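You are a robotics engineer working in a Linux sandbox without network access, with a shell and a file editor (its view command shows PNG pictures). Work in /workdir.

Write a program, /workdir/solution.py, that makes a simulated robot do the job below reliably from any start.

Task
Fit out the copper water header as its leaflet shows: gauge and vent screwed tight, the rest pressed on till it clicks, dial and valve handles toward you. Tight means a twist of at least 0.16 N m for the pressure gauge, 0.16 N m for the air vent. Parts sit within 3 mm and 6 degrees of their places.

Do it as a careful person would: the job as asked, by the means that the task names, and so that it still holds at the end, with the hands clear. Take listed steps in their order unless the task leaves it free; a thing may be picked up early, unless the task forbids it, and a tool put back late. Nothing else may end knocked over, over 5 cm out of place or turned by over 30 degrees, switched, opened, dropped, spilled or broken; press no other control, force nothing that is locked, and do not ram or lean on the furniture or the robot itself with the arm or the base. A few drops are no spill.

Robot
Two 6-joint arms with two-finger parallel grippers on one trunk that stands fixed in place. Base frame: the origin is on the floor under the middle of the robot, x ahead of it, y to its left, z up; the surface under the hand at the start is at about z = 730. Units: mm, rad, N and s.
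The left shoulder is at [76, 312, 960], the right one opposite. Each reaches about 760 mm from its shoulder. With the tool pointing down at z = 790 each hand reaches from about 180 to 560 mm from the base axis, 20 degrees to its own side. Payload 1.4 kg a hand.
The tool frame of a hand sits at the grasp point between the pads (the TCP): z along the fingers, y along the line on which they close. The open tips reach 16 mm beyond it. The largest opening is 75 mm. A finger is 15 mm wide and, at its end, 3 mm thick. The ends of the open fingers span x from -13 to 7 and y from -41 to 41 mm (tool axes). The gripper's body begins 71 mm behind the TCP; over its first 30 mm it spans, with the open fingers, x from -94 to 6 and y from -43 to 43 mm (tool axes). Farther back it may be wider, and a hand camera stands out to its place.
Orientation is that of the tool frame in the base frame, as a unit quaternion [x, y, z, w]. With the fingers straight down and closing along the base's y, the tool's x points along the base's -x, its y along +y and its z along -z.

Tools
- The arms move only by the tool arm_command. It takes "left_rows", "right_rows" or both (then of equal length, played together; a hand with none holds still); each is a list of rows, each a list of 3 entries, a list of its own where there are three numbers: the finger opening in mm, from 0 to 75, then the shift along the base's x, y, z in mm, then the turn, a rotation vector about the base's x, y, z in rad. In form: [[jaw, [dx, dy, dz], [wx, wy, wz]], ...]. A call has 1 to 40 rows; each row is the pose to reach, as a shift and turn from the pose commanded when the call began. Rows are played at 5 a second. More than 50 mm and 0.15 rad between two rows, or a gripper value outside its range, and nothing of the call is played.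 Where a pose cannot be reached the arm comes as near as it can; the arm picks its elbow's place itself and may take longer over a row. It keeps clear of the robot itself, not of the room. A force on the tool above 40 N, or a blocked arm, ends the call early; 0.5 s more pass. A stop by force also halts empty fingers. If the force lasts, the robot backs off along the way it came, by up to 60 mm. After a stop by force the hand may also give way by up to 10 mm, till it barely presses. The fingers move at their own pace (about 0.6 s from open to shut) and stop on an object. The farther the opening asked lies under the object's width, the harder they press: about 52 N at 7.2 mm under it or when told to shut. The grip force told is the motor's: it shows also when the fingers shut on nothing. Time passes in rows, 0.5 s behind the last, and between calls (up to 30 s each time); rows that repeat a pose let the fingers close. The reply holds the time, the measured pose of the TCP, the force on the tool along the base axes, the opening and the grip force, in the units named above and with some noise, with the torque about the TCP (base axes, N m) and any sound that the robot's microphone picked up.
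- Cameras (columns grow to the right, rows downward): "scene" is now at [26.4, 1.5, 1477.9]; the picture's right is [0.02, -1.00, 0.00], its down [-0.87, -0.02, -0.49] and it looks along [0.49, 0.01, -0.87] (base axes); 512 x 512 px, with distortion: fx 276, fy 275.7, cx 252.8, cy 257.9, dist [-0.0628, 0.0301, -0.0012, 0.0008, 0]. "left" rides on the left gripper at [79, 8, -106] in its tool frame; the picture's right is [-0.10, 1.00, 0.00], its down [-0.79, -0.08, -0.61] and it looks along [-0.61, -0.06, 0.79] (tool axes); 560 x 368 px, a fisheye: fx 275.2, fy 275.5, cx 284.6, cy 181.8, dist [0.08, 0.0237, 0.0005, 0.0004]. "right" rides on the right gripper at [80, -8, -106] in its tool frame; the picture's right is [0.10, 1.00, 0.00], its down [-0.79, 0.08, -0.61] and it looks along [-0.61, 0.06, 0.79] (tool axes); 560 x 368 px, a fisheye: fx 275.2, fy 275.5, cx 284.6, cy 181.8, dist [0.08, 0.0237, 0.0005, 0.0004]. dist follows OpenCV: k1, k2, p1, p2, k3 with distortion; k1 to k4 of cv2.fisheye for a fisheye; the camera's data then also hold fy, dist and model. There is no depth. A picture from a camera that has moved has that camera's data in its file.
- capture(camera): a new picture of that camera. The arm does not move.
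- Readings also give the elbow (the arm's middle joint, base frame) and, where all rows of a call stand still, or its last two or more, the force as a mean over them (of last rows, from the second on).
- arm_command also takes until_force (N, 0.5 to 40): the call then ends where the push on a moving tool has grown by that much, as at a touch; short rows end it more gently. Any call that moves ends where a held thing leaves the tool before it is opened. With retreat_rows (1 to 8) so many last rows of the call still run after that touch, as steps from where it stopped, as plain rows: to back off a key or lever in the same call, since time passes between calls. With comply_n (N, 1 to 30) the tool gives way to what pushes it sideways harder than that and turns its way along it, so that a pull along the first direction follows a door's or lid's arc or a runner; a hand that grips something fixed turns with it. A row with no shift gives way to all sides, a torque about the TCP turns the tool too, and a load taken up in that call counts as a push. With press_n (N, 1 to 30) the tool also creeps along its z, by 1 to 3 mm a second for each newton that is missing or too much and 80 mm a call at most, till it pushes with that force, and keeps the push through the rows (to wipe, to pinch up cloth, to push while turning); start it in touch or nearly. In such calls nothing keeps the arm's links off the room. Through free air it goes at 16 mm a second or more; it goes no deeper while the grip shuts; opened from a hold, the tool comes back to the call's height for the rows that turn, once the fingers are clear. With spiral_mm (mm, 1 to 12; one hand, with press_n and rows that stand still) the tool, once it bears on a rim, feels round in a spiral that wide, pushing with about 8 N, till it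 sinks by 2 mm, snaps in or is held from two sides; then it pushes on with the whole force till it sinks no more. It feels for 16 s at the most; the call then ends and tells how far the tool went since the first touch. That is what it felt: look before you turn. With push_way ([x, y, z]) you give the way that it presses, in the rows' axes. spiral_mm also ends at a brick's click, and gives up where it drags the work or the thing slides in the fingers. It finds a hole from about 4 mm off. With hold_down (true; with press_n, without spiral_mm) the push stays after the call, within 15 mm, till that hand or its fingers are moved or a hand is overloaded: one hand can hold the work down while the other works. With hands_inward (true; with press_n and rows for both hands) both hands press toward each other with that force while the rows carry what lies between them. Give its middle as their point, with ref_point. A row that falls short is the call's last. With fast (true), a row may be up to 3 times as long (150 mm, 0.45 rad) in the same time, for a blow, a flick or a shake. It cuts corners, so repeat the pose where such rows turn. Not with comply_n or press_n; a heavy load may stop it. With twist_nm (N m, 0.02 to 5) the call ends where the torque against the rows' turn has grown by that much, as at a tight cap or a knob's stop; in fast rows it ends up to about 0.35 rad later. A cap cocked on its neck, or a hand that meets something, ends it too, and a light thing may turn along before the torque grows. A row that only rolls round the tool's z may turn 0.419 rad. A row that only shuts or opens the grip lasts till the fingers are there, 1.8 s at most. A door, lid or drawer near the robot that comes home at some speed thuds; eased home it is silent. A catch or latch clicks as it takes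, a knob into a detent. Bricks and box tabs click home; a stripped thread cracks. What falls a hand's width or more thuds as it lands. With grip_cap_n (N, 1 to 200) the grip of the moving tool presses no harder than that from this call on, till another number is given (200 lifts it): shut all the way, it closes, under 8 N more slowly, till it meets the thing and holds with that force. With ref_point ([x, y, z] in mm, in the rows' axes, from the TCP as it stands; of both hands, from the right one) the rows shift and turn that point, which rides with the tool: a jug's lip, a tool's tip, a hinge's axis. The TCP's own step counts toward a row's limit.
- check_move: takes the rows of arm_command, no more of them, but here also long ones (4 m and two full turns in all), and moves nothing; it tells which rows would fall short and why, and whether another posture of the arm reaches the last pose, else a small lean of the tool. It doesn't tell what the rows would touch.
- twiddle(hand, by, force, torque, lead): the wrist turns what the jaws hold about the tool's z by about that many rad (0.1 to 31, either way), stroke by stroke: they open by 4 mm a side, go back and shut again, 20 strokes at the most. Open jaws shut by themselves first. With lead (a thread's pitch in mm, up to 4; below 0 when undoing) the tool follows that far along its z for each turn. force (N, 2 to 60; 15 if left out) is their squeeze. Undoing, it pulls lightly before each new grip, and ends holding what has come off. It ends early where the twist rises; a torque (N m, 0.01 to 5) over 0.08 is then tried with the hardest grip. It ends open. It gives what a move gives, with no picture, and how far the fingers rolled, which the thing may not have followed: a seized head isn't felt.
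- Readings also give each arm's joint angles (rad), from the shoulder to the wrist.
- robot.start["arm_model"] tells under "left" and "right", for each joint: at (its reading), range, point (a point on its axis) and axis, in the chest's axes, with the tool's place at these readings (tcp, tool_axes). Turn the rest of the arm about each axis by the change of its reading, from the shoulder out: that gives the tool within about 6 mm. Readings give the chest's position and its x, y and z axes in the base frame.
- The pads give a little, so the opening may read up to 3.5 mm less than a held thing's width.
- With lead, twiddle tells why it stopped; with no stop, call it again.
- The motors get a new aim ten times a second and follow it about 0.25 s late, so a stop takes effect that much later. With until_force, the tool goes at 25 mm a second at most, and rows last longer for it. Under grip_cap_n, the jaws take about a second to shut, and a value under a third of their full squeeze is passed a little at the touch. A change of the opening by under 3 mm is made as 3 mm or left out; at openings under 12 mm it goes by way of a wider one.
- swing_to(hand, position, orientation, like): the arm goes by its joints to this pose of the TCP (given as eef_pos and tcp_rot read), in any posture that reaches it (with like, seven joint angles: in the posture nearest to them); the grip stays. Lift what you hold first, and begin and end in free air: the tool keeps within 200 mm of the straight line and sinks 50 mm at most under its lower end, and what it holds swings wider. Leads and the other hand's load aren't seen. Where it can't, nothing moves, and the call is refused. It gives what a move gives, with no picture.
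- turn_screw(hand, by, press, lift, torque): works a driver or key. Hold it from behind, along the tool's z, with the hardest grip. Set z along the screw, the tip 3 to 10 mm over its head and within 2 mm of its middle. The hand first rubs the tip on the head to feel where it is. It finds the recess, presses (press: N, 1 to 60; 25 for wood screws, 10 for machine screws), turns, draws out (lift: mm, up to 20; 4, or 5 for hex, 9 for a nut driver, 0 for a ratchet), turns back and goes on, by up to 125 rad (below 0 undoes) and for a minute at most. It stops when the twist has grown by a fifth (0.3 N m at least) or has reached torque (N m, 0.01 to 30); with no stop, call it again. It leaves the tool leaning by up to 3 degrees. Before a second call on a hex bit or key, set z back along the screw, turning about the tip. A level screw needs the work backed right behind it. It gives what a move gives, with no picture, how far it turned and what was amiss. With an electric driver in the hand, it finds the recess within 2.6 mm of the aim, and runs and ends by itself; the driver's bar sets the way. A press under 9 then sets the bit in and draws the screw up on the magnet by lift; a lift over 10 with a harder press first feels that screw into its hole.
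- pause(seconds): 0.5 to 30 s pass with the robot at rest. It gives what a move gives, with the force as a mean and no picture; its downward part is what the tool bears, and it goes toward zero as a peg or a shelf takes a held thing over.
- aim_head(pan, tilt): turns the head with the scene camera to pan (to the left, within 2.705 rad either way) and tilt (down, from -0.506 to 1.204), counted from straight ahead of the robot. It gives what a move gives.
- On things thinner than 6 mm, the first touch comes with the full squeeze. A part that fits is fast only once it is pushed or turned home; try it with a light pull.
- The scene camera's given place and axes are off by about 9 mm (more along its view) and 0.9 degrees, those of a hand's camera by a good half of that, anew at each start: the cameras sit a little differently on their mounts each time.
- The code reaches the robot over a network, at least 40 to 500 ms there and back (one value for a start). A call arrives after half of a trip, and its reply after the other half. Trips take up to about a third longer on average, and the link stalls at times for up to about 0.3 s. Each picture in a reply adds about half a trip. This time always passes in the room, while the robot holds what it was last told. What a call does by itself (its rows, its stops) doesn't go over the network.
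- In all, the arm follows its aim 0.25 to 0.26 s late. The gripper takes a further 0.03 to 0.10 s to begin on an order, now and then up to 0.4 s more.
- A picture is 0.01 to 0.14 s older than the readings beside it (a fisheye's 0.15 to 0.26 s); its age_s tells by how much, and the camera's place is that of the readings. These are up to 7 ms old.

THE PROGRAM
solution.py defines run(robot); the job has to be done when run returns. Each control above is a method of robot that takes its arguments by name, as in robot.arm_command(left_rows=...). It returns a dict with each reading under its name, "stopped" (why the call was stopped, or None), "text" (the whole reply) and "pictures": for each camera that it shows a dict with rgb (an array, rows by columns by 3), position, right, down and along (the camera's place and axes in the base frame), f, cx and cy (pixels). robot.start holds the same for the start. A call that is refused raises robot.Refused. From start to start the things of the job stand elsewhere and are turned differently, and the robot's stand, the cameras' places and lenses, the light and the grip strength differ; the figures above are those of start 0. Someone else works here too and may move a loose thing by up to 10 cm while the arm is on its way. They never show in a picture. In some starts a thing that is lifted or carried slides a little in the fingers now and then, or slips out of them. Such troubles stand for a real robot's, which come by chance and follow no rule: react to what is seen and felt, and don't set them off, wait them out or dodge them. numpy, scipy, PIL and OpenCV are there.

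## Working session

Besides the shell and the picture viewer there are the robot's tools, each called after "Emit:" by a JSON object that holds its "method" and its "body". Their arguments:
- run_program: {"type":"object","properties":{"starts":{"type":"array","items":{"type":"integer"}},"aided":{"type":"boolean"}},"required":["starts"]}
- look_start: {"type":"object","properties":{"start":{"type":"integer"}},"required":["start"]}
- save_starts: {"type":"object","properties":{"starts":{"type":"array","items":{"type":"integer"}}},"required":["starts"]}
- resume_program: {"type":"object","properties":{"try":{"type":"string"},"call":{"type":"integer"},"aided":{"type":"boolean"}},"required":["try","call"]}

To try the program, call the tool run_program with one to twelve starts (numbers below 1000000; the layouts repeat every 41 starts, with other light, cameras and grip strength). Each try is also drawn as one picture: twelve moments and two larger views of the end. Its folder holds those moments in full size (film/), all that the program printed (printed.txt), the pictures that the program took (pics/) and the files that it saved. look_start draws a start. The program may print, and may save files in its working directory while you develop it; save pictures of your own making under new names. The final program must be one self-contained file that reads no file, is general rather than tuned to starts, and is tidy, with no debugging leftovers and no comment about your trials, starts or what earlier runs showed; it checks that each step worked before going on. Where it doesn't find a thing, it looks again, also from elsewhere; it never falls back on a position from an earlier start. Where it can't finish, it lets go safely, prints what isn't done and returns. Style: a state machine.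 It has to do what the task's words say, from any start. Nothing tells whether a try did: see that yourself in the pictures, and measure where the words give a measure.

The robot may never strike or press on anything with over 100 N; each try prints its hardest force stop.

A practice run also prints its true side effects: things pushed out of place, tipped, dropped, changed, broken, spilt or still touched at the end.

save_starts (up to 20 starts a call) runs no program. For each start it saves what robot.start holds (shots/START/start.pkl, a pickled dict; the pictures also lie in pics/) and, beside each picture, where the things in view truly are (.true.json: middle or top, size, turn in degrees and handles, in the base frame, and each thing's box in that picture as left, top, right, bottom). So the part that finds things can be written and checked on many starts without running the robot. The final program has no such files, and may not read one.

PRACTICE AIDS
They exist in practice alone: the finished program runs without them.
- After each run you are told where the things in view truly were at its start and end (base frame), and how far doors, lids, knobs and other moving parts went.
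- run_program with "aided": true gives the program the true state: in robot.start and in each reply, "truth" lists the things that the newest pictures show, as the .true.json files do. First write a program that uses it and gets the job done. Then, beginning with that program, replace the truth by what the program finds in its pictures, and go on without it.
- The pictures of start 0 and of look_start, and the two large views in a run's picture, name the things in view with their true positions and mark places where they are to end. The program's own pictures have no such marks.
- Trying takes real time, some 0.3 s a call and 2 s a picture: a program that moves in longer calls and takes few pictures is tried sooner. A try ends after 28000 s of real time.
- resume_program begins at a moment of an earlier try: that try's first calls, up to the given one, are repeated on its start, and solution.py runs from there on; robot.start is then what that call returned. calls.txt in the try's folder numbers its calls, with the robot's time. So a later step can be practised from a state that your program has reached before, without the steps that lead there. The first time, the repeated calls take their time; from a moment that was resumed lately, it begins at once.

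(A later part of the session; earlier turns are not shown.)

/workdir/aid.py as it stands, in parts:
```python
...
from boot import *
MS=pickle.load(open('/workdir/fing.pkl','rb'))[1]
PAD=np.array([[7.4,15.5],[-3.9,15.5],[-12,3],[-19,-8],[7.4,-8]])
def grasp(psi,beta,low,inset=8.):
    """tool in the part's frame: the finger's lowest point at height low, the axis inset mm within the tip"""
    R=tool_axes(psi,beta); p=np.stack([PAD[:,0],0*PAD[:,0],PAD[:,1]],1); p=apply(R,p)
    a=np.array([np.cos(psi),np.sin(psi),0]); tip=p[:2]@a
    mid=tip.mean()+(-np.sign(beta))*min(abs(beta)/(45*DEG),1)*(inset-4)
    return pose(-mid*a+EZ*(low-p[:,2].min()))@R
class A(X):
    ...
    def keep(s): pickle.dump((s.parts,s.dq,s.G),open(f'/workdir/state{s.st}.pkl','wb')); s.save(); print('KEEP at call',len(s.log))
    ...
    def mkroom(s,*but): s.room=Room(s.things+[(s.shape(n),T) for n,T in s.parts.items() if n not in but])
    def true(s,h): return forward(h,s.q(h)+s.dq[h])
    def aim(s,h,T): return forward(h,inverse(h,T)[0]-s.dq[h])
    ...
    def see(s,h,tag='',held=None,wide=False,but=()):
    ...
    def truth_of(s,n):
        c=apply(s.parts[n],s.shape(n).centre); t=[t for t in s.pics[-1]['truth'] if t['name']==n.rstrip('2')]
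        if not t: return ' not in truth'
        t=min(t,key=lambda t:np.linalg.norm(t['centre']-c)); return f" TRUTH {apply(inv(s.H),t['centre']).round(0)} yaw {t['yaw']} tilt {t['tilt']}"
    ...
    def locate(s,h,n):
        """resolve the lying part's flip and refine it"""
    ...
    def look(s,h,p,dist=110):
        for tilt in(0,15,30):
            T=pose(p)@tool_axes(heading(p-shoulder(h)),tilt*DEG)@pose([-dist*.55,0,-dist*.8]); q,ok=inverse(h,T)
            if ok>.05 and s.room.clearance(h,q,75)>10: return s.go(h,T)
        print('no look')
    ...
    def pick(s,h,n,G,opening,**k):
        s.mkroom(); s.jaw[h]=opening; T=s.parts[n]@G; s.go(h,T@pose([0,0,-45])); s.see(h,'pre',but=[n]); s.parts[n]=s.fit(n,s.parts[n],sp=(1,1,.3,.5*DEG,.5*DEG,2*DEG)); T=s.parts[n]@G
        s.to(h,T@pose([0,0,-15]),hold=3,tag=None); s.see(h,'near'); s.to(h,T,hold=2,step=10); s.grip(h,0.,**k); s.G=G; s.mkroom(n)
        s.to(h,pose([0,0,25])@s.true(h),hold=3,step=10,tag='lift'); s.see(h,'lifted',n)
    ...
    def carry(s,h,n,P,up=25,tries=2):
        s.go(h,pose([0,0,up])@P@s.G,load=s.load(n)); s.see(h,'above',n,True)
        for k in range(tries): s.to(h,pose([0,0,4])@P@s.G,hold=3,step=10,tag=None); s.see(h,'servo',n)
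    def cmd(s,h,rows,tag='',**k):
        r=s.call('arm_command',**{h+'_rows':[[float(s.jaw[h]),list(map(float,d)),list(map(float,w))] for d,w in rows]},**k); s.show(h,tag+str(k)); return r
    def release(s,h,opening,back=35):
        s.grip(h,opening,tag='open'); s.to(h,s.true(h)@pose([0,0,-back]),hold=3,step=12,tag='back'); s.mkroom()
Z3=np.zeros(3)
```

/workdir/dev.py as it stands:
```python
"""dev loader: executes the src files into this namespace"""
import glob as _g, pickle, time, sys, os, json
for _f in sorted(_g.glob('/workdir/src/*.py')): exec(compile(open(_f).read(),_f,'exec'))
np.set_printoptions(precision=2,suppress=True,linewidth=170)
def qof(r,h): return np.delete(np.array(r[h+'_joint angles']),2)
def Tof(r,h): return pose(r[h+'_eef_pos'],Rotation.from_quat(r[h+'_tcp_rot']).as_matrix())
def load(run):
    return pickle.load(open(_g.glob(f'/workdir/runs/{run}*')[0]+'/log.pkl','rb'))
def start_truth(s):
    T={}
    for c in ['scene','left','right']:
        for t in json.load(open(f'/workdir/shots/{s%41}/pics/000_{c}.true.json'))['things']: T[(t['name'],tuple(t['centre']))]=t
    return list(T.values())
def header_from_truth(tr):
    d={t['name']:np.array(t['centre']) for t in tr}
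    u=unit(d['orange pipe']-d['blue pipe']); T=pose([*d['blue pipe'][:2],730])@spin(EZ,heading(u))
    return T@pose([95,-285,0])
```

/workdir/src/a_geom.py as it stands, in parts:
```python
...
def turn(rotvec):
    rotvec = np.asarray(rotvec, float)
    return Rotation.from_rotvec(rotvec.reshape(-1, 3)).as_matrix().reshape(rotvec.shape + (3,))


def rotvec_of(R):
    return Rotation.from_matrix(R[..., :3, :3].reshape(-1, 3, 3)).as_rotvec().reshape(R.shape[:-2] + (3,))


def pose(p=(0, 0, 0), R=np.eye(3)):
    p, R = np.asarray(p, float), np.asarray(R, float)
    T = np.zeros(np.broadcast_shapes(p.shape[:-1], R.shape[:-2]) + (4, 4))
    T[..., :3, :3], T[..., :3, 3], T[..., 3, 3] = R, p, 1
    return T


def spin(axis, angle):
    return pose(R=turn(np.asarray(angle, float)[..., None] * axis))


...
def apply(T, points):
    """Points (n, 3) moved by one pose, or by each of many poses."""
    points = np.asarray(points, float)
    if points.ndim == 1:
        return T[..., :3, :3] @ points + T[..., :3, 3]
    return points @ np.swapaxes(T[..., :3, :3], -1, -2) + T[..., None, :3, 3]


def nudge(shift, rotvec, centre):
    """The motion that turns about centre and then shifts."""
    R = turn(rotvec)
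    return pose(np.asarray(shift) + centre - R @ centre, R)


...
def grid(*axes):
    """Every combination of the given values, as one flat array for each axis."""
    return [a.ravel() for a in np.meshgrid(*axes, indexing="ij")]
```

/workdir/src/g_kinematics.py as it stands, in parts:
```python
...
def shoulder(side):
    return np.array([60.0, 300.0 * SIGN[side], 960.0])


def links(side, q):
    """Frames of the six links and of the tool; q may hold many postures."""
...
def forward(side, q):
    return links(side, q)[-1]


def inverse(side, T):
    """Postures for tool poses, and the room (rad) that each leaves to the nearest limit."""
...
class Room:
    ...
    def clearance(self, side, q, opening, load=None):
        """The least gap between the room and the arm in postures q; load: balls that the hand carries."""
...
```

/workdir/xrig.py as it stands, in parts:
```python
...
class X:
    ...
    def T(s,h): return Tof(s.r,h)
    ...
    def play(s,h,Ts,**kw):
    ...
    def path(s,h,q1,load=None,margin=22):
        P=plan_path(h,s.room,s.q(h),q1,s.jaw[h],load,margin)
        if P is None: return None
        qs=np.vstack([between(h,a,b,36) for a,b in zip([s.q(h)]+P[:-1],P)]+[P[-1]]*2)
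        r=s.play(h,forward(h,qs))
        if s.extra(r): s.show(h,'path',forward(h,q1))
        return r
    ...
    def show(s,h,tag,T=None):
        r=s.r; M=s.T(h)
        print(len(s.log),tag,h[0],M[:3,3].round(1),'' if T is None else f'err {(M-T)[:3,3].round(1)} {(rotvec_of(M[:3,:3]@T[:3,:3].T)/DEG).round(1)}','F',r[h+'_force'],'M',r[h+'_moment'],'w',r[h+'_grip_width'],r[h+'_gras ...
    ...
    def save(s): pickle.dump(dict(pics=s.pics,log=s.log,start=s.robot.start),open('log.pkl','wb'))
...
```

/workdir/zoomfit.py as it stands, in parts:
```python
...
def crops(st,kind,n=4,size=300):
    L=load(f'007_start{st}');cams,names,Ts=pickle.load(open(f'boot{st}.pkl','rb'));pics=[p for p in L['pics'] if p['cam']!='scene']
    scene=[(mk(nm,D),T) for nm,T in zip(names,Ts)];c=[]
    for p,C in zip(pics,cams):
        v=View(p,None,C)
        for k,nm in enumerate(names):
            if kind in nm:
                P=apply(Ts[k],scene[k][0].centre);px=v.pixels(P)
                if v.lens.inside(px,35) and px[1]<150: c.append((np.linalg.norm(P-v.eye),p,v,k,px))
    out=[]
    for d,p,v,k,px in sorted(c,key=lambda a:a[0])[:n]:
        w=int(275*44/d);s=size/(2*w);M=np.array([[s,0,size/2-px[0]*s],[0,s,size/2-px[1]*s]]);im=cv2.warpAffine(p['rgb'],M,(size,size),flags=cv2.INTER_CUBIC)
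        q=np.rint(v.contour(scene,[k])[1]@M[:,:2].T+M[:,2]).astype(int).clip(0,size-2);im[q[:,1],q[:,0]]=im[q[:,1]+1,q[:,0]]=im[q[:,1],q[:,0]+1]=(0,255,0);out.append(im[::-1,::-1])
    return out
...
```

Emit:
{"method": "resume_program", "body": {"try": "008_start30", "call": 18, "aided": true}}

```text
start 30: the program ran to its end; ended at 141 s after 37 calls; force stops 0; side effects: none; picture: runs/009_start30/film.png
truly, at the start (base frame, mm): red valve middle [294.0, 123.0, 741.0], turned -156.0 degrees; red pipe middle [415.0, 215.0, 781.0], turned 90.0 degrees; blue valve middle [522.0, -61.0, 741.0], turned 4.0 degrees; blue pipe middle [315.0, 215.0, 781.0], turned 90.0 degrees; white valve middle [511.0, -193.0, 741.0], turned -126.0 degrees; white pipe middle [365.0, 215.0, 781.0], turned 90.0 degrees; orange valve middle [305.0, -81.0, 741.0], turned 72.0 degrees; orange pipe middle [465.0, 215.0, 781.0], turned 90.0 degrees; stop cap middle [501.0, 38.0, 745.0], turned 157.0 degrees; stop cap middle [303.0, -293.0, 745.0], turned -104.0 degrees; pressure gauge middle [274.0, -171.0, 741.0], turned -58.0 degrees; air vent middle [327.0, -231.0, 746.0], turned 177.0 degrees; thumb nut middle [305.0, 335.0, 737.0], turned 90.0 degrees; thumb nut middle [375.0, 335.0, 737.0], turned 90.0 degrees; red crank middle [485.0, 328.0, 745.0], turned -90.0 degrees
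truly, at the end (base frame, mm): red valve middle [294.0, 123.0, 741.0], turned -156.0 degrees; red pipe middle [415.0, 215.0, 781.0], turned 90.0 degrees; blue valve middle [522.0, -61.0, 741.0], turned 4.0 degrees; blue pipe middle [315.0, 215.0, 781.0], turned 90.0 degrees; white valve middle [511.0, -193.0, 741.0], turned -126.0 degrees; white pipe middle [365.0, 215.0, 781.0], turned 90.0 degrees; orange valve middle [305.0, -81.0, 741.0], turned 72.0 degrees; orange pipe middle [465.0, 215.0, 781.0], turned 90.0 degrees; stop cap middle [501.0, 38.0, 745.0], turned 157.0 degrees; stop cap middle [410.0, -195.0, 805.0], turned 90.0 degrees; pressure gauge middle [274.0, -171.0, 741.0], turned -58.0 degrees; air vent middle [327.0, -231.0, 746.0], turned 177.0 degrees; leaflet middle [705.0, 2.0, 863.0], turned -88.0 degrees; clear cover middle [270.0, 508.0, 746.0], turned -90.0 degrees; thumb nut middle [305.0, 335.0, 737.0], turned 90.0 degrees
 [  -8.1 -126.5   87.6] axis [0.2 1.2] x 0 TRUTH [  -8. -126.  104.] yaw 90.0 tilt 3
17 down{'until_force': 6} r [ 404.  -193.8  841.2]  F [0.7, 0.2, 1.5] M [-0.03, 0.02, -0.02] w 24.9 50.3 {'stopped': 'stopped in row 5 (right hand): the force on the tool changed by as muc'}
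18 spiral{'press_n': 8, 'spiral_mm': 5} r [ 397.2 -187.2  839.8]  F [-0.8, -1.7, 8.9] M [-0.03, -0.12, -0.04] w 24.9 49.4 {'the right tool went since the first touch': [-5.3, 5.6, -0.7]}
see 5 spiral corr [ 1.4 -0.6  0.4] dq [ 0.   0.6 -0.9  0.7  1.  -1.3] | held foot [ -10.8 -119.6   79.2] axis [-2.6  0.7] x 0 TRUTH [ -12. -119.   97.] yaw 90.0 tilt 3
20 still{} r [ 397.1 -187.1  839.8]  F [-1.2, -2.7, 8.4] M [-0.07, -0.16, -0.01] w 24.9 49.8 
21 up{} r [ 390.4 -188.2  864.9]  F [0.8, 0.4, -1.6] M [0.01, 0.02, -0.04] w 24.9 49.5 
22 on r [ 410.6 -194.   847.8] err [ 1.  -1.1  1.2] [-0.3 -0.  -0.2] F [-1.6, -0.1, -0.7] M [-0.07, 0.02, 0.0] w 24.9 50.0 
23 down{'until_force': 6} r [ 410.7 -193.5  820.5]  F [1.1, -0.5, -0.5] M [0.0, 0.06, 0.01] w 24.9 49.5 {'stopped': 'stopped in row 16 (right hand): the force on the tool changed by as mu'}
24 press{'press_n': 12} r [ 410.4 -193.4  817.8]  F [1.2, -2.8, 11.8] M [0.01, 0.0, 0.02] w 24.9 50.0 {'heard': 'snap'}
25 press{'press_n': 14} r [ 410.3 -193.2  817.6]  F [1.7, -3.2, 14.2] M [-0.02, 0.07, 0.03] w 24.9 49.5 
26 press{'press_n': 16} r [ 410.2 -193.6  817.3]  F [2.1, -3.6, 17.1] M [-0.05, 0.08, 0.02] w 24.9 50.4 
27 press{'press_n': 18} r [ 410.1 -193.4  817.1]  F [-1.5, -5.3, 18.3] M [0.01, -0.08, 0.04] w 24.9 50.4 
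28 press{'press_n': 20} r [ 410.  -193.4  817. ]  F [-0.8, -5.0, 17.8] M [-0.04, -0.03, 0.03] w 24.9 50.2 
29 press{'press_n': 30} r [ 406.6 -194.   812.1]  F [-0.4, -5.4, 29.8] M [-0.19, 0.02, -0.03] w 24.9 50.2 
30 pause r [ 406.5 -194.   812. ]  F [-0.5, -5.3, 28.7] M [-0.17, -0.04, 0.03] w 24.9 49.8 
31 still{} r [ 406.5 -194.   812. ]  F [-0.7, -6.4, 28.9] M [-0.21, -0.02, 0.01] w 24.9 50.0 
32 up1{} r [ 406.9 -194.1  812.9]  F [-0.5, -5.4, 27.2] M [-0.18, -0.01, 0.0] w 24.9 49.6 
33 up5{} r [ 408.8 -193.6  816.3]  F [1.8, -5.3, 23.1] M [-0.12, 0.08, -0.01] w 24.9 50.2 
34 grip r [ 409.4 -194.4  818.1]  F [0.8, -1.0, 1.1] M [0.01, 0.02, -0.01] w 45.0 0.0 
35 still{} r [ 409.4 -194.4  818. ]  F [0.8, -0.4, -0.1] M [0.02, 0.02, 0.01] w 45.0 0.0 
36 up5{} r [ 409.7 -191.9  812.1]  F [-0.7, -0.8, 0.5] M [0.02, 0.06, 0.02] w 45.0 0.0 
37 up20{} r [ 410.2 -191.4  829.9]  F [0.0, -0.3, -1.4] M [0.02, -0.04, 0.01] w 45.0 0.0
```

```bash
cd /workdir && head -17 runs/009_start30/printed.txt | cut -c1-240; cat runs/009_start30/calls.txt | sed -n 19,60p | tr '\n' ';'; python - <<'E'
from dev import *
L=load('009_start30')
for n,k,r in L['log'][33:34]+L['log'][17:18]:
    print(k); print({a:b for a,b in r.items() if not a.startswith(('left','chest','text'))})
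E
```

```text
1 off r [ 415.1 -194.9  847.4] err [ 0.9 -1.   0.4] [ 0.2 -0.3 -0.3] F [-1.3, 0.2, -0.1] M [-0.01, -0.03, -0.03] w 24.9 49.9 
see 0 off corr [ 0.1 -3.3 -3.3] dq [-0.7  0.2  0.9 -1.5  0.1 -3.1] | held foot [   4.8 -128.4   83. ] axis [-1.6 -1.8] x 1 TRUTH [   4. -125.  103.] yaw 90.0 tilt 1
3 down{'until_force': 6} r [ 415.1 -194.2  841.6]  F [-2.2, -0.2, -0.1] M [0.04, 0.0, -0.05] w 24.9 49.6 {'stopped': 'stopped in row 6 (right hand): the force on the tool changed by as muc'}
4 spiral{'press_n': 8, 'spiral_mm': 5} r [ 411.9 -193.5  841. ]  F [-0.6, -3.0, 9.1] M [0.01, 0.02, 0.04] w 24.9 49.5 {'the right tool went since the first touch': [-1.1, 0.4, 0.5]}
see 1 spiral corr [2.6 0.3 2.1] dq [-0.7  0.5 -0.1 -0.7  0.2 -2.5] | held foot [   5.2 -126.4   78.9] axis [-3.9 -2.4] x -0 TRUTH [   4. -124.   98.] yaw 89.0 tilt 4
6 still{} r [ 411.8 -193.5  841. ]  F [0.1, -2.1, 8.3] M [-0.09, 0.01, 0.01] w 24.9 50.1 
7 up{} r [ 401.6 -194.5  864.9]  F [1.4, -0.5, -1.2] M [0.06, -0.03, -0.01] w 24.9 50.4 
8 off r [ 407.2 -188.1  849.1] err [-1.3 -1.1  0.8] [-0.  -0.1  0.4] F [-2.8, -0.9, 0.4] M [0.03, 0.0, 0.0] w 24.9 49.7 
see 2 off corr [-2.1  2.7  2.1] dq [ 0.2  0.8 -1.1  1.2  1.1 -1.1] | held foot [  -3.8 -120.1   88.8] axis [0.7 1.6] x -0 TRUTH [  -3. -119.  105.] yaw 90.0 tilt 2
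10 down{'until_force': 6} r [ 407.9 -187.4  841. ]  F [-0.4, -0.7, 1.0] M [0.0, 0.01, 0.05] w 24.9 50.0 {'stopped': 'stopped in row 7 (right hand): the force on the tool changed by as muc'}
11 spiral{'press_n': 8, 'spiral_mm': 5} r [ 406.9 -192.   840.5]  F [3.5, 0.5, 9.9] M [-0.03, 0.04, 0.03] w 24.9 49.5 {'the right tool went since the first touch': [0.5, -2.5, 0.3]}
see 3 spiral corr [1.6 1.9 1. ] dq [ 0.2  0.8 -1.3  1.   0.7 -1.1] | held foot [  -1.1 -120.2   81. ] axis [-1.7 -2.3] x -0 TRUTH [  -2. -120.   97.] yaw 89.0 tilt 3
13 still{} r [ 406.7 -192.1  840.4]  F [2.9, 0.3, 10.9] M [0.02, -0.01, 0.01] w 24.9 50.1 
14 up{} r [ 396.2 -202.3  861.2]  F [0.0, 0.7, -1.4] M [0.07, 0.01, -0.02] w 24.9 49.6 
15 off r [ 402.8 -194.4  848.4] err [-1.2 -0.8  3. ] [-0.6  0.   0.4] F [-1.9, -0.6, 0.1] M [-0.02, 0.03, -0.02] w 24.9 50.3 
see 4 off corr [-1.8 -2.1 -1.3] dq [ 0.2  0.8 -1.1  1.3  1.1 -1.1] | held foot [  -8.1 -126.5   87.6] axis [0.2 1.2] x 0 TRUTH [  -8. -126.  104.] yaw 90.0 tilt 3
17 down{'until_force': 6} r [ 404.  -193.8  841.2]  F [0.7, 0.2, 1.5] M [-0.03, 0.02, -0.02] w 24.9 50.3 {'stopped': 'stopped in row 5 (right hand): the force on the tool changed by as muc'}
19 35.4 s arm_command;20 35.6 s capture;21 38.4 s arm_command;22 55.6 s arm_command;23 55.8 s capture;24 57.6 s arm_command;25 59.7 s arm_command;26 61.1 s arm_command;27 61.3 s capture;28 64.0 s arm_command;29 81.2 s arm_command;30 81.4 s capture;31 83.5 s arm_command;32 85.5 s arm_command;33 87.0 s arm_command;34 87.1 s capture;35 89.7 s arm_command;36 107.0 s arm_command;37 107.1 s capture;38 108.9 s arm_command;39 110.9 s arm_command;40 112.6 s arm_command;41 116.5 s arm_command;42 118.8 s arm_command;43 121.0 s arm_command;44 123.2 s arm_command;45 125.5 s arm_command;46 127.8 s arm_command;47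 130.0 s arm_command;48 131.6 s pause;49 132.9 s arm_command;50 134.1 s arm_command;51 135.4 s arm_command;52 137.6 s arm_command;53 138.9 s arm_command;54 140.1 s arm_command;55 141.3 s arm_command;{'right_rows': [[45.0, [0, 0, 0], [0, 0, 0]], [45.0, [0, 0, 0], [0, 0, 0]]]}
{'stopped': None, 'time_s': 137.6, 'right_eef_pos': [409.4, -194.4, 818.1], 'right_tcp_rot': [0.582, 0.813, 0.01, -0.002], 'right_force': [0.8, -1.0, 1.1], 'right_mean force': [1.11, 0.03, 0.22], 'right_moment': [0.01, 0.02, -0.01], 'right_grip_width': 45.0, 'right_grasp_force': 0.0, 'right_joint angles': [0.168, 0.52, 0.0, 1.84, 0.771, 1.555, 1.41], 'right_elbow': [209.1, -275.2, 1188.9], "right joints allow a turn about the tool's z of": [0.524, -3.665], 'head pan, tilt': [0.023, 1.131], 'truth': [{'name': 'red valve', 'centre': [294.0, 123.0, 741.0], 'size': [26.0, 36.0, 64.0], 'yaw': -156.0, 'tilt': 90, 'foot_top_z': [723.0, 760.0]}, {'name': 'red pipe', 'centre': [415.0, 215.0, 781.0], 'size': [16.0, 16.0, 90.0], 'yaw': 90.0, 'tilt': 0, 'foot_top_z': [736.0, 826.0]}, {'name': 'blue valve', 'centre': [522.0, -61.0, 741.0], 'size': [26.0, 36.0, 64.0], 'yaw': 4.0, 'tilt': 90, 'foot_top_z': [723.0, 760.0]}, {'name': 'blue pipe', 'centre': [315.0, 215.0, 781.0], 'size': [16.0, 16.0, 90.0], 'yaw': 90.0, 'tilt': 0, 'foot_top_z': [736.0, 826.0]}, {'name': 'white valve', 'centre': [511.0, -193.0, 741.0], 'size': [26.0, 36.0, 64.0], 'yaw': -126.0, 'tilt': 90, 'foot_top_z': [723.0, 760.0]}, {'name': 'white pipe', 'centre': [365.0, 215.0, 781.0], 'size': [16.0, 16.0, 90.0], 'yaw': 90.0, 'tilt': 0, 'foot_top_z': [736.0, 826.0]}, {'name': 'orange valve', 'centre': [305.0, -81.0, 741.0], 'size': [26.0, 36.0, 64.0], 'yaw': 72.0, 'tilt': 90, 'foot_top_z': [723.0, 760.0]}, {'name': 'stop cap', 'centre': [501.0, 38.0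, 745.0], 'size': [26.0, 26.0, 30.0], 'yaw': 157.0, 'tilt': 0, 'foot_top_z': [730.0, 760.0]}, {'name': 'stop cap', 'centre': [410.0, -195.0, 805.0], 'size': [26.0, 26.0, 30.0], 'yaw': 90.0, 'tilt': 0, 'foot_top_z': [790.0, 820.0]}, {'name': 'pressure gauge', 'centre': [274.0, -171.0, 741.0], 'size': [48.0, 22.0, 75.0], 'yaw': -58.0, 'tilt': 90, 'foot_top_z': [730.0, 752.0]}, {'name': 'air vent', 'centre': [327.0, -231.0, 746.0], 'size': [32.0, 32.0, 72.0], 'yaw': 177.0, 'tilt': 90, 'foot_top_z': [730.0, 762.0]}, {'name': 'leaflet', 'centre': [705.0, 2.0, 863.0], 'size': [420.0, 193.0, 265.0], 'yaw': -88.0, 'tilt': 0, 'foot_top_z': [730.0, 995.0]}, {'name': 'clear cover', 'centre': [270.0, 508.0, 746.0], 'size': [213.0, 32.0, 8.0], 'yaw': -90.0, 'tilt': 0, 'foot_top_z': [742.0, 750.0]}, {'name': 'thumb nut', 'centre': [305.0, 335.0, 737.0], 'size': [24.0, 24.0, 14.0], 'yaw': 90.0, 'tilt': 0, 'foot_top_z': [730.0, 744.0]}]}
{'right_rows': [[0.0, [0.0, 0.0, 0.0], [0.0, 0.0, 0.0]], [0.0, [0.0, 0.0, 0.0], [0.0, 0.0, 0.0]]], 'press_n': 8, 'spiral_mm': 5}
{'stopped': None, 'time_s': 107.0, 'right_eef_pos': [397.2, -187.2, 839.8], 'right_tcp_rot': [0.582, 0.813, 0.014, 0.018], 'right_force': [-0.8, -1.7, 8.9], 'right_mean force': [0.1, -1.05, 9.23], 'right_moment': [-0.03, -0.12, -0.04], 'right_grip_width': 24.9, 'right_grasp_force': 49.4, 'right_joint angles': [0.202, 0.415, 0.0, 1.899, 0.784, 1.578, 1.445], 'right_elbow': [184.0, -274.8, 1202.2], "right joints allow a turn about the tool's z of": [0.524, -3.665], 'the right tool went since the first touch': [-5.3, 5.6, -0.7], 'head pan, tilt': [0.023, 1.131], 'truth': [{'name': 'red valve', 'centre': [294.0, 123.0, 741.0], 'size': [26.0, 36.0, 64.0], 'yaw': -156.0, 'tilt': 90, 'foot_top_z': [723.0, 760.0]}, {'name': 'red pipe',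 'centre': [415.0, 215.0, 781.0], 'size': [16.0, 16.0, 90.0], 'yaw': 90.0, 'tilt': 0, 'foot_top_z': [736.0, 826.0]}, {'name': 'blue valve', 'centre': [522.0, -61.0, 741.0], 'size': [26.0, 36.0, 64.0], 'yaw': 4.0, 'tilt': 90, 'foot_top_z': [723.0, 760.0]}, {'name': 'blue pipe', 'centre': [315.0, 215.0, 781.0], 'size': [16.0, 16.0, 90.0], 'yaw': 90.0, 'tilt': 0, 'foot_top_z': [736.0, 826.0]}, {'name': 'white valve', 'centre': [511.0, -193.0, 741.0], 'size': [26.0, 36.0, 64.0], 'yaw': -126.0, 'tilt': 90, 'foot_top_z': [723.0, 760.0]}, {'name': 'white pipe', 'centre': [365.0, 215.0, 781.0], 'size': [16.0, 16.0, 90.0], 'yaw': 90.0, 'tilt': 0, 'foot_top_z': [736.0, 826.0]}, {'name': 'orange valve', 'centre': [305.0, -81.0, 741.0], 'size': [26.0, 36.0, 64.0], 'yaw': 72.0, 'tilt': 90, 'foot_top_z': [723.0, 760.0]}, {'name': 'stop cap', 'centre': [501.0, 38.0, 745.0], 'size': [26.0, 26.0, 30.0], 'yaw': 157.0, 'tilt': 0, 'foot_top_z': [730.0, 760.0]}, {'name': 'stop cap', 'centre': [398.0, -189.0, 827.0], 'size': [26.0, 26.0, 30.0], 'yaw': 90.0, 'tilt': 3, 'foot_top_z': [810.0, 843.0]}, {'name': 'pressure gauge', 'centre': [274.0, -171.0, 741.0], 'size': [48.0, 22.0, 75.0], 'yaw': -58.0, 'tilt': 90, 'foot_top_z': [730.0, 752.0]}, {'name': 'air vent', 'centre': [327.0, -231.0, 746.0], 'size': [32.0, 32.0, 72.0], 'yaw': 177.0, 'tilt': 90, 'foot_top_z': [730.0, 762.0]}, {'name': 'leaflet', 'centre': [705.0, 2.0, 863.0], 'size': [420.0, 193.0, 265.0], 'yaw': -88.0, 'tilt': 0, 'foot_top_z': [730.0, 995.0]}, {'name': 'clear cover', 'centre': [270.0, 508.0, 746.0], 'size': [213.0, 32.0, 8.0], 'yaw': -90.0, 'tilt': 0, 'foot_top_z': [742.0, 750.0]}]}
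```

```bash
cd /workdir
cat >> aid.py <<'E'
def choose2(x,h,n,goal,psis,betas,low,opening,inset=8.,yaws=np.arange(0,360,15)*DEG):
    x.mkroom(n); ps,be=grid(psis,betas); G=np.array([grasp(a,b,low,inset) for a,b in zip(ps,be)])
    def sc(T):
        q,ok=inverse(h,T); ok=np.minimum(ok,inverse(h,pose([0,0,30])@T)[1]); k=ok>.03; cl=np.full(len(T),-9.)
        if k.any(): cl[k]=x.room.clearance(h,q[k],opening)
        return np.minimum(ok*10,cl)
    a=sc(x.parts[n]@G); k=np.flatnonzero(a>0); print('pickable',len(k),a.max()); B=np.array([sc(goal@spin(EZ,y)@G[k]) for y in yaws])
    S=np.minimum(a[k],B)+.2*B-2*np.abs(be[k]); j,i=np.unravel_index(np.argmax(S),S.shape)
    print('choose',n,'psi %.0f beta %.0f yaw %.0f'%(ps[k[i]]/DEG,be[k[i]]/DEG,yaws[j]/DEG),a[k[i]],B[j,i]); return G[k[i]],goal@spin(EZ,yaws[j])
def about(x,h,P,angle,sink=0,**k):
    T0=x.true(h); n=int(abs(angle)/.1)+1; R0=x.T(h)
    Ts=[x.aim(h,nudge([0,0,-sink*f],EZ*angle*f,P[:3,3])@T0) for f in np.arange(1,n+1)/n]
    r=x.play(h,Ts+Ts[-1:],**k); x.show(h,'about %.0f'%(angle/DEG),Ts[-1]); return r
E
cat > e1.py <<'E'
from aid import *
def run(robot):
  x=A(robot,30); H=x.H; h='right'
  try:
    x.path('left',PARK['left'])
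    lying=[m for m in x.parts if any(k in m for k in('valve','vent','gauge'))]
    x.look(h,np.array([330,-170,740.]),150); x.see(h,'survey',wide=True,but=lying)
    for m in('orange valve','air vent','pressure gauge','white valve','blue valve'): x.locate(h,m)
    n='air vent'
    G,goal=choose2(x,h,n,H@pose([0,-190,SOCKET_TOP]),np.arange(0,360,15)*DEG,np.array([38,45,52,-52,-58])*DEG,45,45)
    x.pick(h,n,G,50)
    x.carry(h,n,goal,tries=1)
    x.keep()
    x.cmd(h,[(-EZ*k*2,Z3) for k in range(1,12)],'down',until_force=6); x.see(h,'touch',n)
    about(x,h,goal,-40*DEG,2); x.see(h,'turned',n)
    x.release(h,50); x.see(h,'after'); print(x.truth_of(n))
    x.keep()
  finally: x.save()
E
```

```text
(no output)
```

Emit:
{"method": "run_program", "body": {"starts": [30], "aided": true}}

```text
start 30: the program crashed; ended at 7 s after 3 calls; force stops 0; side effects: none; picture: runs/010_start30/film.png
truly, at the start (base frame, mm): red valve middle [294.0, 123.0, 741.0], turned -156.0 degrees; red pipe middle [415.0, 215.0, 781.0], turned 90.0 degrees; blue valve middle [522.0, -61.0, 741.0], turned 4.0 degrees; blue pipe middle [315.0, 215.0, 781.0], turned 90.0 degrees; white valve middle [511.0, -193.0, 741.0], turned -126.0 degrees; white pipe middle [365.0, 215.0, 781.0], turned 90.0 degrees; orange valve middle [305.0, -81.0, 741.0], turned 72.0 degrees; orange pipe middle [465.0, 215.0, 781.0], turned 90.0 degrees; stop cap middle [501.0, 38.0, 745.0], turned 157.0 degrees; stop cap middle [303.0, -293.0, 745.0], turned -104.0 degrees; pressure gauge middle [274.0, -171.0, 741.0], turned -58.0 degrees; air vent middle [327.0, -231.0, 746.0], turned 177.0 degrees; thumb nut middle [305.0, 335.0, 737.0], turned 90.0 degrees; thumb nut middle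 [375.0, 335.0, 737.0], turned 90.0 degrees; red crank middle [485.0, 328.0, 745.0], turned -90.0 degrees
truly, at the end (base frame, mm): red valve middle [294.0, 123.0, 741.0], turned -156.0 degrees; red pipe middle [415.0, 215.0, 781.0], turned 90.0 degrees; blue valve middle [522.0, -61.0, 741.0], turned 4.0 degrees; blue pipe middle [315.0, 215.0, 781.0], turned 90.0 degrees; white valve middle [511.0, -193.0, 741.0], turned -126.0 degrees; white pipe middle [365.0, 215.0, 781.0], turned 90.0 degrees; orange valve middle [305.0, -81.0, 741.0], turned 72.0 degrees; orange pipe middle [465.0, 215.0, 781.0], turned 90.0 degrees; stop cap middle [501.0, 38.0, 745.0], turned 157.0 degrees; stop cap middle [303.0, -293.0, 745.0], turned -104.0 degrees; pressure gauge middle [274.0, -171.0, 741.0], turned -58.0 degrees; air vent middle [327.0, -231.0, 746.0], turned 177.0 degrees; leaflet middle [705.0, 2.0, 863.0], turned -88.0 degrees; clear cover middle [270.0, 508.0, 746.0], turned -90.0 degrees
see 0 survey corr [ 0.8 -1.8 -0.9] dq [ 0.6  0.9 -1.   1.1  1.6 -1.1]
locate orange valve [273.6 -75.6 741.3] [ 0.95 -0.31  0.  ] [ 0.28  0.86 -0.41]
locate air vent [ 291.  -230.7  746. ] [ 1.   -0.01 -0.  ] [ 0.    0.5  -0.87]
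locate pressure gauge [ 236.5 -171.   741. ] [1. 0. 0.] [ 0.  0. -1.]
locate white valve [ 540.5 -207.8  742.1] [-0.81  0.58  0.  ] [-0.55 -0.76 -0.35]
locate blue valve [515.2 -29.9 743.4] [ 0.08 -1.   -0.01] [ 0.93  0.08 -0.37]
pickable 0 -9.0
Traceback (most recent call last):
  File "solution.py", line 3, in run
    def run(robot): e1.run(robot)
                    ~~~~~~^^^^^^^
  File "/workdir/e1.py", line 10, in run
    G,goal=choose2(x,h,n,H@pose([0,-190,SOCKET_TOP]),np.arange(0,360,15)*DEG,np.array([38,45,52,-52,-58])*DEG,45,45)
           ~~~~~~~^^^^^^^^^^^^^^^^^^^^^^^^^^^^^^^^^^^^^^^^^^^^^^^^^^^^^^^^^^^^^^^^^^^^^^^^^^^^^^^^^^^^^^^^^^^^^^^^^^
  File "/workdir/aid.py", line 95, in choose2
    S=np.minimum(a[k],B)+.2*B-2*np.abs(be[k]); j,i=np.unravel_index(np.argmax(S),S.shape)
                                                                    ~~~~~~~~~^^^
ValueError: attempt to get argmax of an empty sequence
```

```bash
cd /workdir && cat > errm.py <<'E'
from boot import *
from scipy.optimize import least_squares
MS=pickle.load(open('fing.pkl','rb'))[1]
def grav(h,q):
    F=links(h,q); m=[(F[1],[0,0,150],1.2),(F[2],[130,0,55],.9),(F[3],[60,0,40],.45),(F[6],[-40,0,-110],.9)]
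    ax=[(1,1),(2,1),(3,1),(4,2),(5,0)]; out=[0*q[:,0]]
    for j,(k,a) in enumerate(ax):
        o,u=F[k][:,:3,3],F[k][:,:3,a]*(SIGN[h] if k==4 else -SIGN[h] if k==5 else 1)
        out.append(sum((np.cross(apply(T,np.array(c,float))-o,[0,0,-9.81e-3*w])*u).sum(1) for T,c,w in m[min(j,3):]))
    return np.stack(out,1)
for st in(0,1):
    L=load(f'007_start{st}');cams,names,Ts=pickle.load(open(f'boot{st}.pkl','rb'));pics=[p for p in L['pics'] if p['cam']!='scene'];rms=pickle.load(open(f'rms{st}.pkl','rb'))
    for h in SIGN:
        S=[(Tof(p['state'],h),C@inv(MS[h,st]),qof(p['state'],h)) for p,C,r in zip(pics,cams,rms) if p['cam']==h and r<.32]
        R=np.array([a for a,b,c in S]);T=np.array([b for a,b,c in S]);Q=inverse(h,R)[0];g=grav(h,Q)
        def res(p,mode):
            q=Q+p[:6]*DEG+(g*p[6:12]*DEG if mode&1 else 0); P=forward(h,q)
            if mode&2: P=P@pose(p[12:15],turn(p[15:18]*DEG))
            if mode&4: P=nudge(p[18:21],p[21:24]*DEG,shoulder(h))@P
            return np.hstack([(T-P)[:,:3,3],2.5*rotvec_of(T[:,:3,:3]@np.swapaxes(P[:,:3,:3],1,2))/DEG])
        print(st,h,len(S),'q-q(T)',np.abs(Q-np.array([c for a,b,c in S])).max().round(3),'g sd',g.std(0))
        for mode in(0,1,2,3,7):
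            r=least_squares(lambda p:np.r_[res(p,mode).ravel(),p*.2],np.zeros(24),loss='soft_l1');e=res(r.x,mode)
            print('  ',mode,1.48*np.median(np.abs(e),0)/[1,1,1,2.5,2.5,2.5],r.x[:6].round(1),r.x[7:12] if mode&1 else '',r.x[12:18].round(1) if mode&2 else '',r.x[18:].round(1) if mode&4 else '')
E
python errm.py
```

```text
0 left 30 q-q(T) 0.007 g sd [0.   1.93 0.27 0.25 0.12 0.01]
   0 [1.46 1.92 1.03 0.19 0.27 0.22] [-0.3  1.1 -1.6  2.   0.8  2.1]   
   1 [0.9  1.71 0.81 0.26 0.18 0.2 ] [-0.3  1.3 -1.1  1.5  0.8  2.1] [-0.01 -0.11  0.81 -0.36  0.24]  
   2 [1.07 2.12 1.03 0.22 0.23 0.22] [-0.3  1.  -1.3  1.8  0.9  1.5]  [-0.7 -1.1 -0.   0.   0.2 -0.6] 
   3 [0.81 1.64 0.71 0.28 0.19 0.2 ] [-0.4  0.8 -1.   1.3  0.8  1.4] [ 0.01 -0.07  1.05  0.35 -0.21] [-0.6 -1.   1.6 -0.1  0.  -0.6] 
   7 [0.5  0.47 0.44 0.1  0.14 0.16] [-0.  -0.2  0.2  1.   0.7  1.5] [ 0.03  0.07  0.3   1.29 -0.27] [-1.2 -0.7 -0.1  0.  -0.  -0.9] [ 6.4 -1.4  0.8  0.2 -0.3  0. ]
0 right 27 q-q(T) 0.006 g sd [0.   1.85 0.31 0.27 0.09 0.01]
   0 [0.93 1.61 0.57 0.25 0.16 0.15] [-0.3  0.6 -0.9  1.5  0.7  4.3]   
   1 [1.24 1.76 0.47 0.29 0.14 0.16] [-0.3  0.5 -2.3  0.9  0.7  4.3] [ 0.01  0.27  0.92 -0.22 -0.34]  
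   2 [0.99 1.6  0.72 0.27 0.25 0.14] [-0.4  0.8 -0.8  1.2  0.8  3.1]  [-1.   2.2 -2.  -0.2  0.1  1.1] 
   3 [0.87 1.61 0.56 0.31 0.13 0.13] [-0.4  0.6 -1.8  0.9  0.8  3. ] [ 0.01  0.2   0.68 -0.58 -0.99] [-0.9  1.9 -1.  -0.1  0.1  1.2] 
   7 [0.27 0.96 0.41 0.1  0.06 0.11] [ 0.2  0.4 -0.   0.6  0.8  3.2] [0.04 0.05 0.56 1.21 0.91] [-1.   1.4 -0.4  0.   0.   1.7] [ 4.9 -3.8  0.6  0.2 -0.7  0.2]
1 left 30 q-q(T) 0.005 g sd [0.   2.   0.49 0.32 0.08 0.01]
   0 [1.06 1.66 2.25 0.2  0.31 0.22] [-0.1 -0.5  0.9 -1.1 -1.  -3.3]   
   1 [0.99 1.41 1.51 0.13 0.29 0.17] [-0.1 -1.8  1.1 -1.4 -1.  -3.3] [ 0.12 -0.03  0.4   1.22  0.45]  
   2 [1.19 1.21 2.   0.21 0.35 0.2 ] [-0.   0.1  0.6 -1.1 -1.  -2.2]  [-0.5  1.3 -2.7  0.1 -0.1  1.1] 
   3 [0.93 1.31 1.57 0.13 0.29 0.18] [-0.  -1.9  1.2 -1.5 -1.1 -2.1] [ 0.13 -0.03  0.51  1.33  0.2 ] [-0.4  1.1  0.5 -0.   0.   1.2] 
   7 [0.52 0.68 0.45 0.14 0.19 0.13] [-0.3 -0.1  0.1 -1.3 -1.7 -2.2] [ 0.05 -0.02  0.58  1.57  1.15] [-0.6  1.   0.8 -0.1  0.1  1.3] [-5.7 -0.8 -0.   0.2 -0.7  0.3]
1 right 21 q-q(T) 0.004 g sd [0.   1.84 0.24 0.33 0.11 0.01]
   0 [0.73 1.16 0.9  0.32 0.15 0.23] [-0.4  0.4 -0.5  0.9 -0.8 -0.9]   
   1 [0.71 1.2  0.59 0.25 0.21 0.17] [-0.4  0.6 -1.4  0.7 -0.8 -0.9] [-0.02  0.17  0.39  0.51  0.1 ]  
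   2 [1.05 1.52 1.1  0.27 0.14 0.21] [-0.5  0.4 -0.3  0.7 -0.8 -0.4]  [-0.8  0.3 -0.6  0.1  0.  -0.7] 
   3 [0.73 1.4  0.69 0.26 0.22 0.18] [-0.5  0.3 -0.8  0.6 -0.8 -0.4] [-0.01  0.09  0.51  1.26 -0.16] [-0.7  0.3  0.7  0.   0.  -0.6] 
   7 [0.58 0.91 0.32 0.1  0.13 0.21] [-0.2 -0.3  0.2  0.9 -1.  -0.4] [ 0.05 -0.03  0.51  1.42 -0.2 ] [-1.1  0.   0.2  0.1 -0.1 -0.4] [ 2.8 -1.  -3.  -0.  -0.6 -0.2]
```

```bash
cd /workdir && cat > t1.py <<'E'
from dev import *
for st in(0,1):
  L=load(f'007_start{st}'); prev=L['start']; cmd={h:Tof(prev,h) for h in SIGN}; R={h:[] for h in SIGN}
  for n,k,r in L['log']:
    if n!='arm_command': continue
    h='left' if 'left_rows' in k else 'right'; rows=k[h+'_rows']; T0=cmd[h]
    Ts=np.array([pose(T0[:3,3]+d,turn(w)@T0[:3,:3]) for j,d,w in rows]); q=inverse(h,Ts)[0]; cmd[h]=Ts[-1]
    if r['stopped'] or any('reach' in a for a in r): cmd[h]=Tof(r,h); continue
    if len(q)>5 and np.abs(q[-1]-q[-3]).max()<1e-6: R[h].append(np.r_[(inverse(h,Tof(r,h))[0]-q[-1])/DEG,(q[-1]-q[-5])/DEG])
  for h in SIGN:
    A=np.array(R[h]); print(st,h,len(A))
    for j in range(6):
        p,m=A[A[:,6+j]>.3,j],A[A[:,6+j]<-.3,j]; print('  j',j,'up %.2f+-%.2f down %.2f+-%.2f'%(p.mean(),p.std(),m.mean(),m.std()))
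E
python t1.py
```

```text
0 left 32
  j 0 up 0.05+-0.11 down 0.05+-0.17
  j 1 up -0.16+-0.29 down 0.14+-0.23
  j 2 up 0.04+-0.36 down 0.21+-0.59
  j 3 up -0.34+-0.42 down -0.03+-0.27
  j 4 up -0.01+-0.16 down 0.18+-0.18
  j 5 up -0.07+-0.13 down 0.20+-0.18
0 right 30
  j 0 up -0.06+-0.14 down 0.04+-0.15
  j 1 up -0.14+-0.36 down 0.23+-0.15
  j 2 up -0.10+-0.23 down 0.17+-0.62
  j 3 up -0.24+-0.28 down 0.04+-0.35
  j 4 up -0.26+-0.16 down 0.22+-0.16
  j 5 up -0.16+-0.13 down 0.18+-0.12
1 left 31
  j 0 up -0.02+-0.12 down 0.00+-0.17
  j 1 up 0.04+-0.48 down 0.09+-0.21
  j 2 up -0.02+-0.27 down -0.28+-0.99
  j 3 up 0.10+-0.68 down 0.17+-0.29
  j 4 up -0.08+-0.21 down 0.15+-0.11
  j 5 up -0.15+-0.13 down 0.02+-0.22
1 right 32
  j 0 up -0.01+-0.16 down 0.11+-0.17
  j 1 up -0.06+-0.31 down 0.06+-0.28
  j 2 up 0.04+-0.45 down 0.18+-0.51
  j 3 up -0.12+-0.30 down -0.04+-0.32
  j 4 up -0.15+-0.15 down 0.30+-0.18
  j 5 up -0.20+-0.20 down 0.30+-0.16
```

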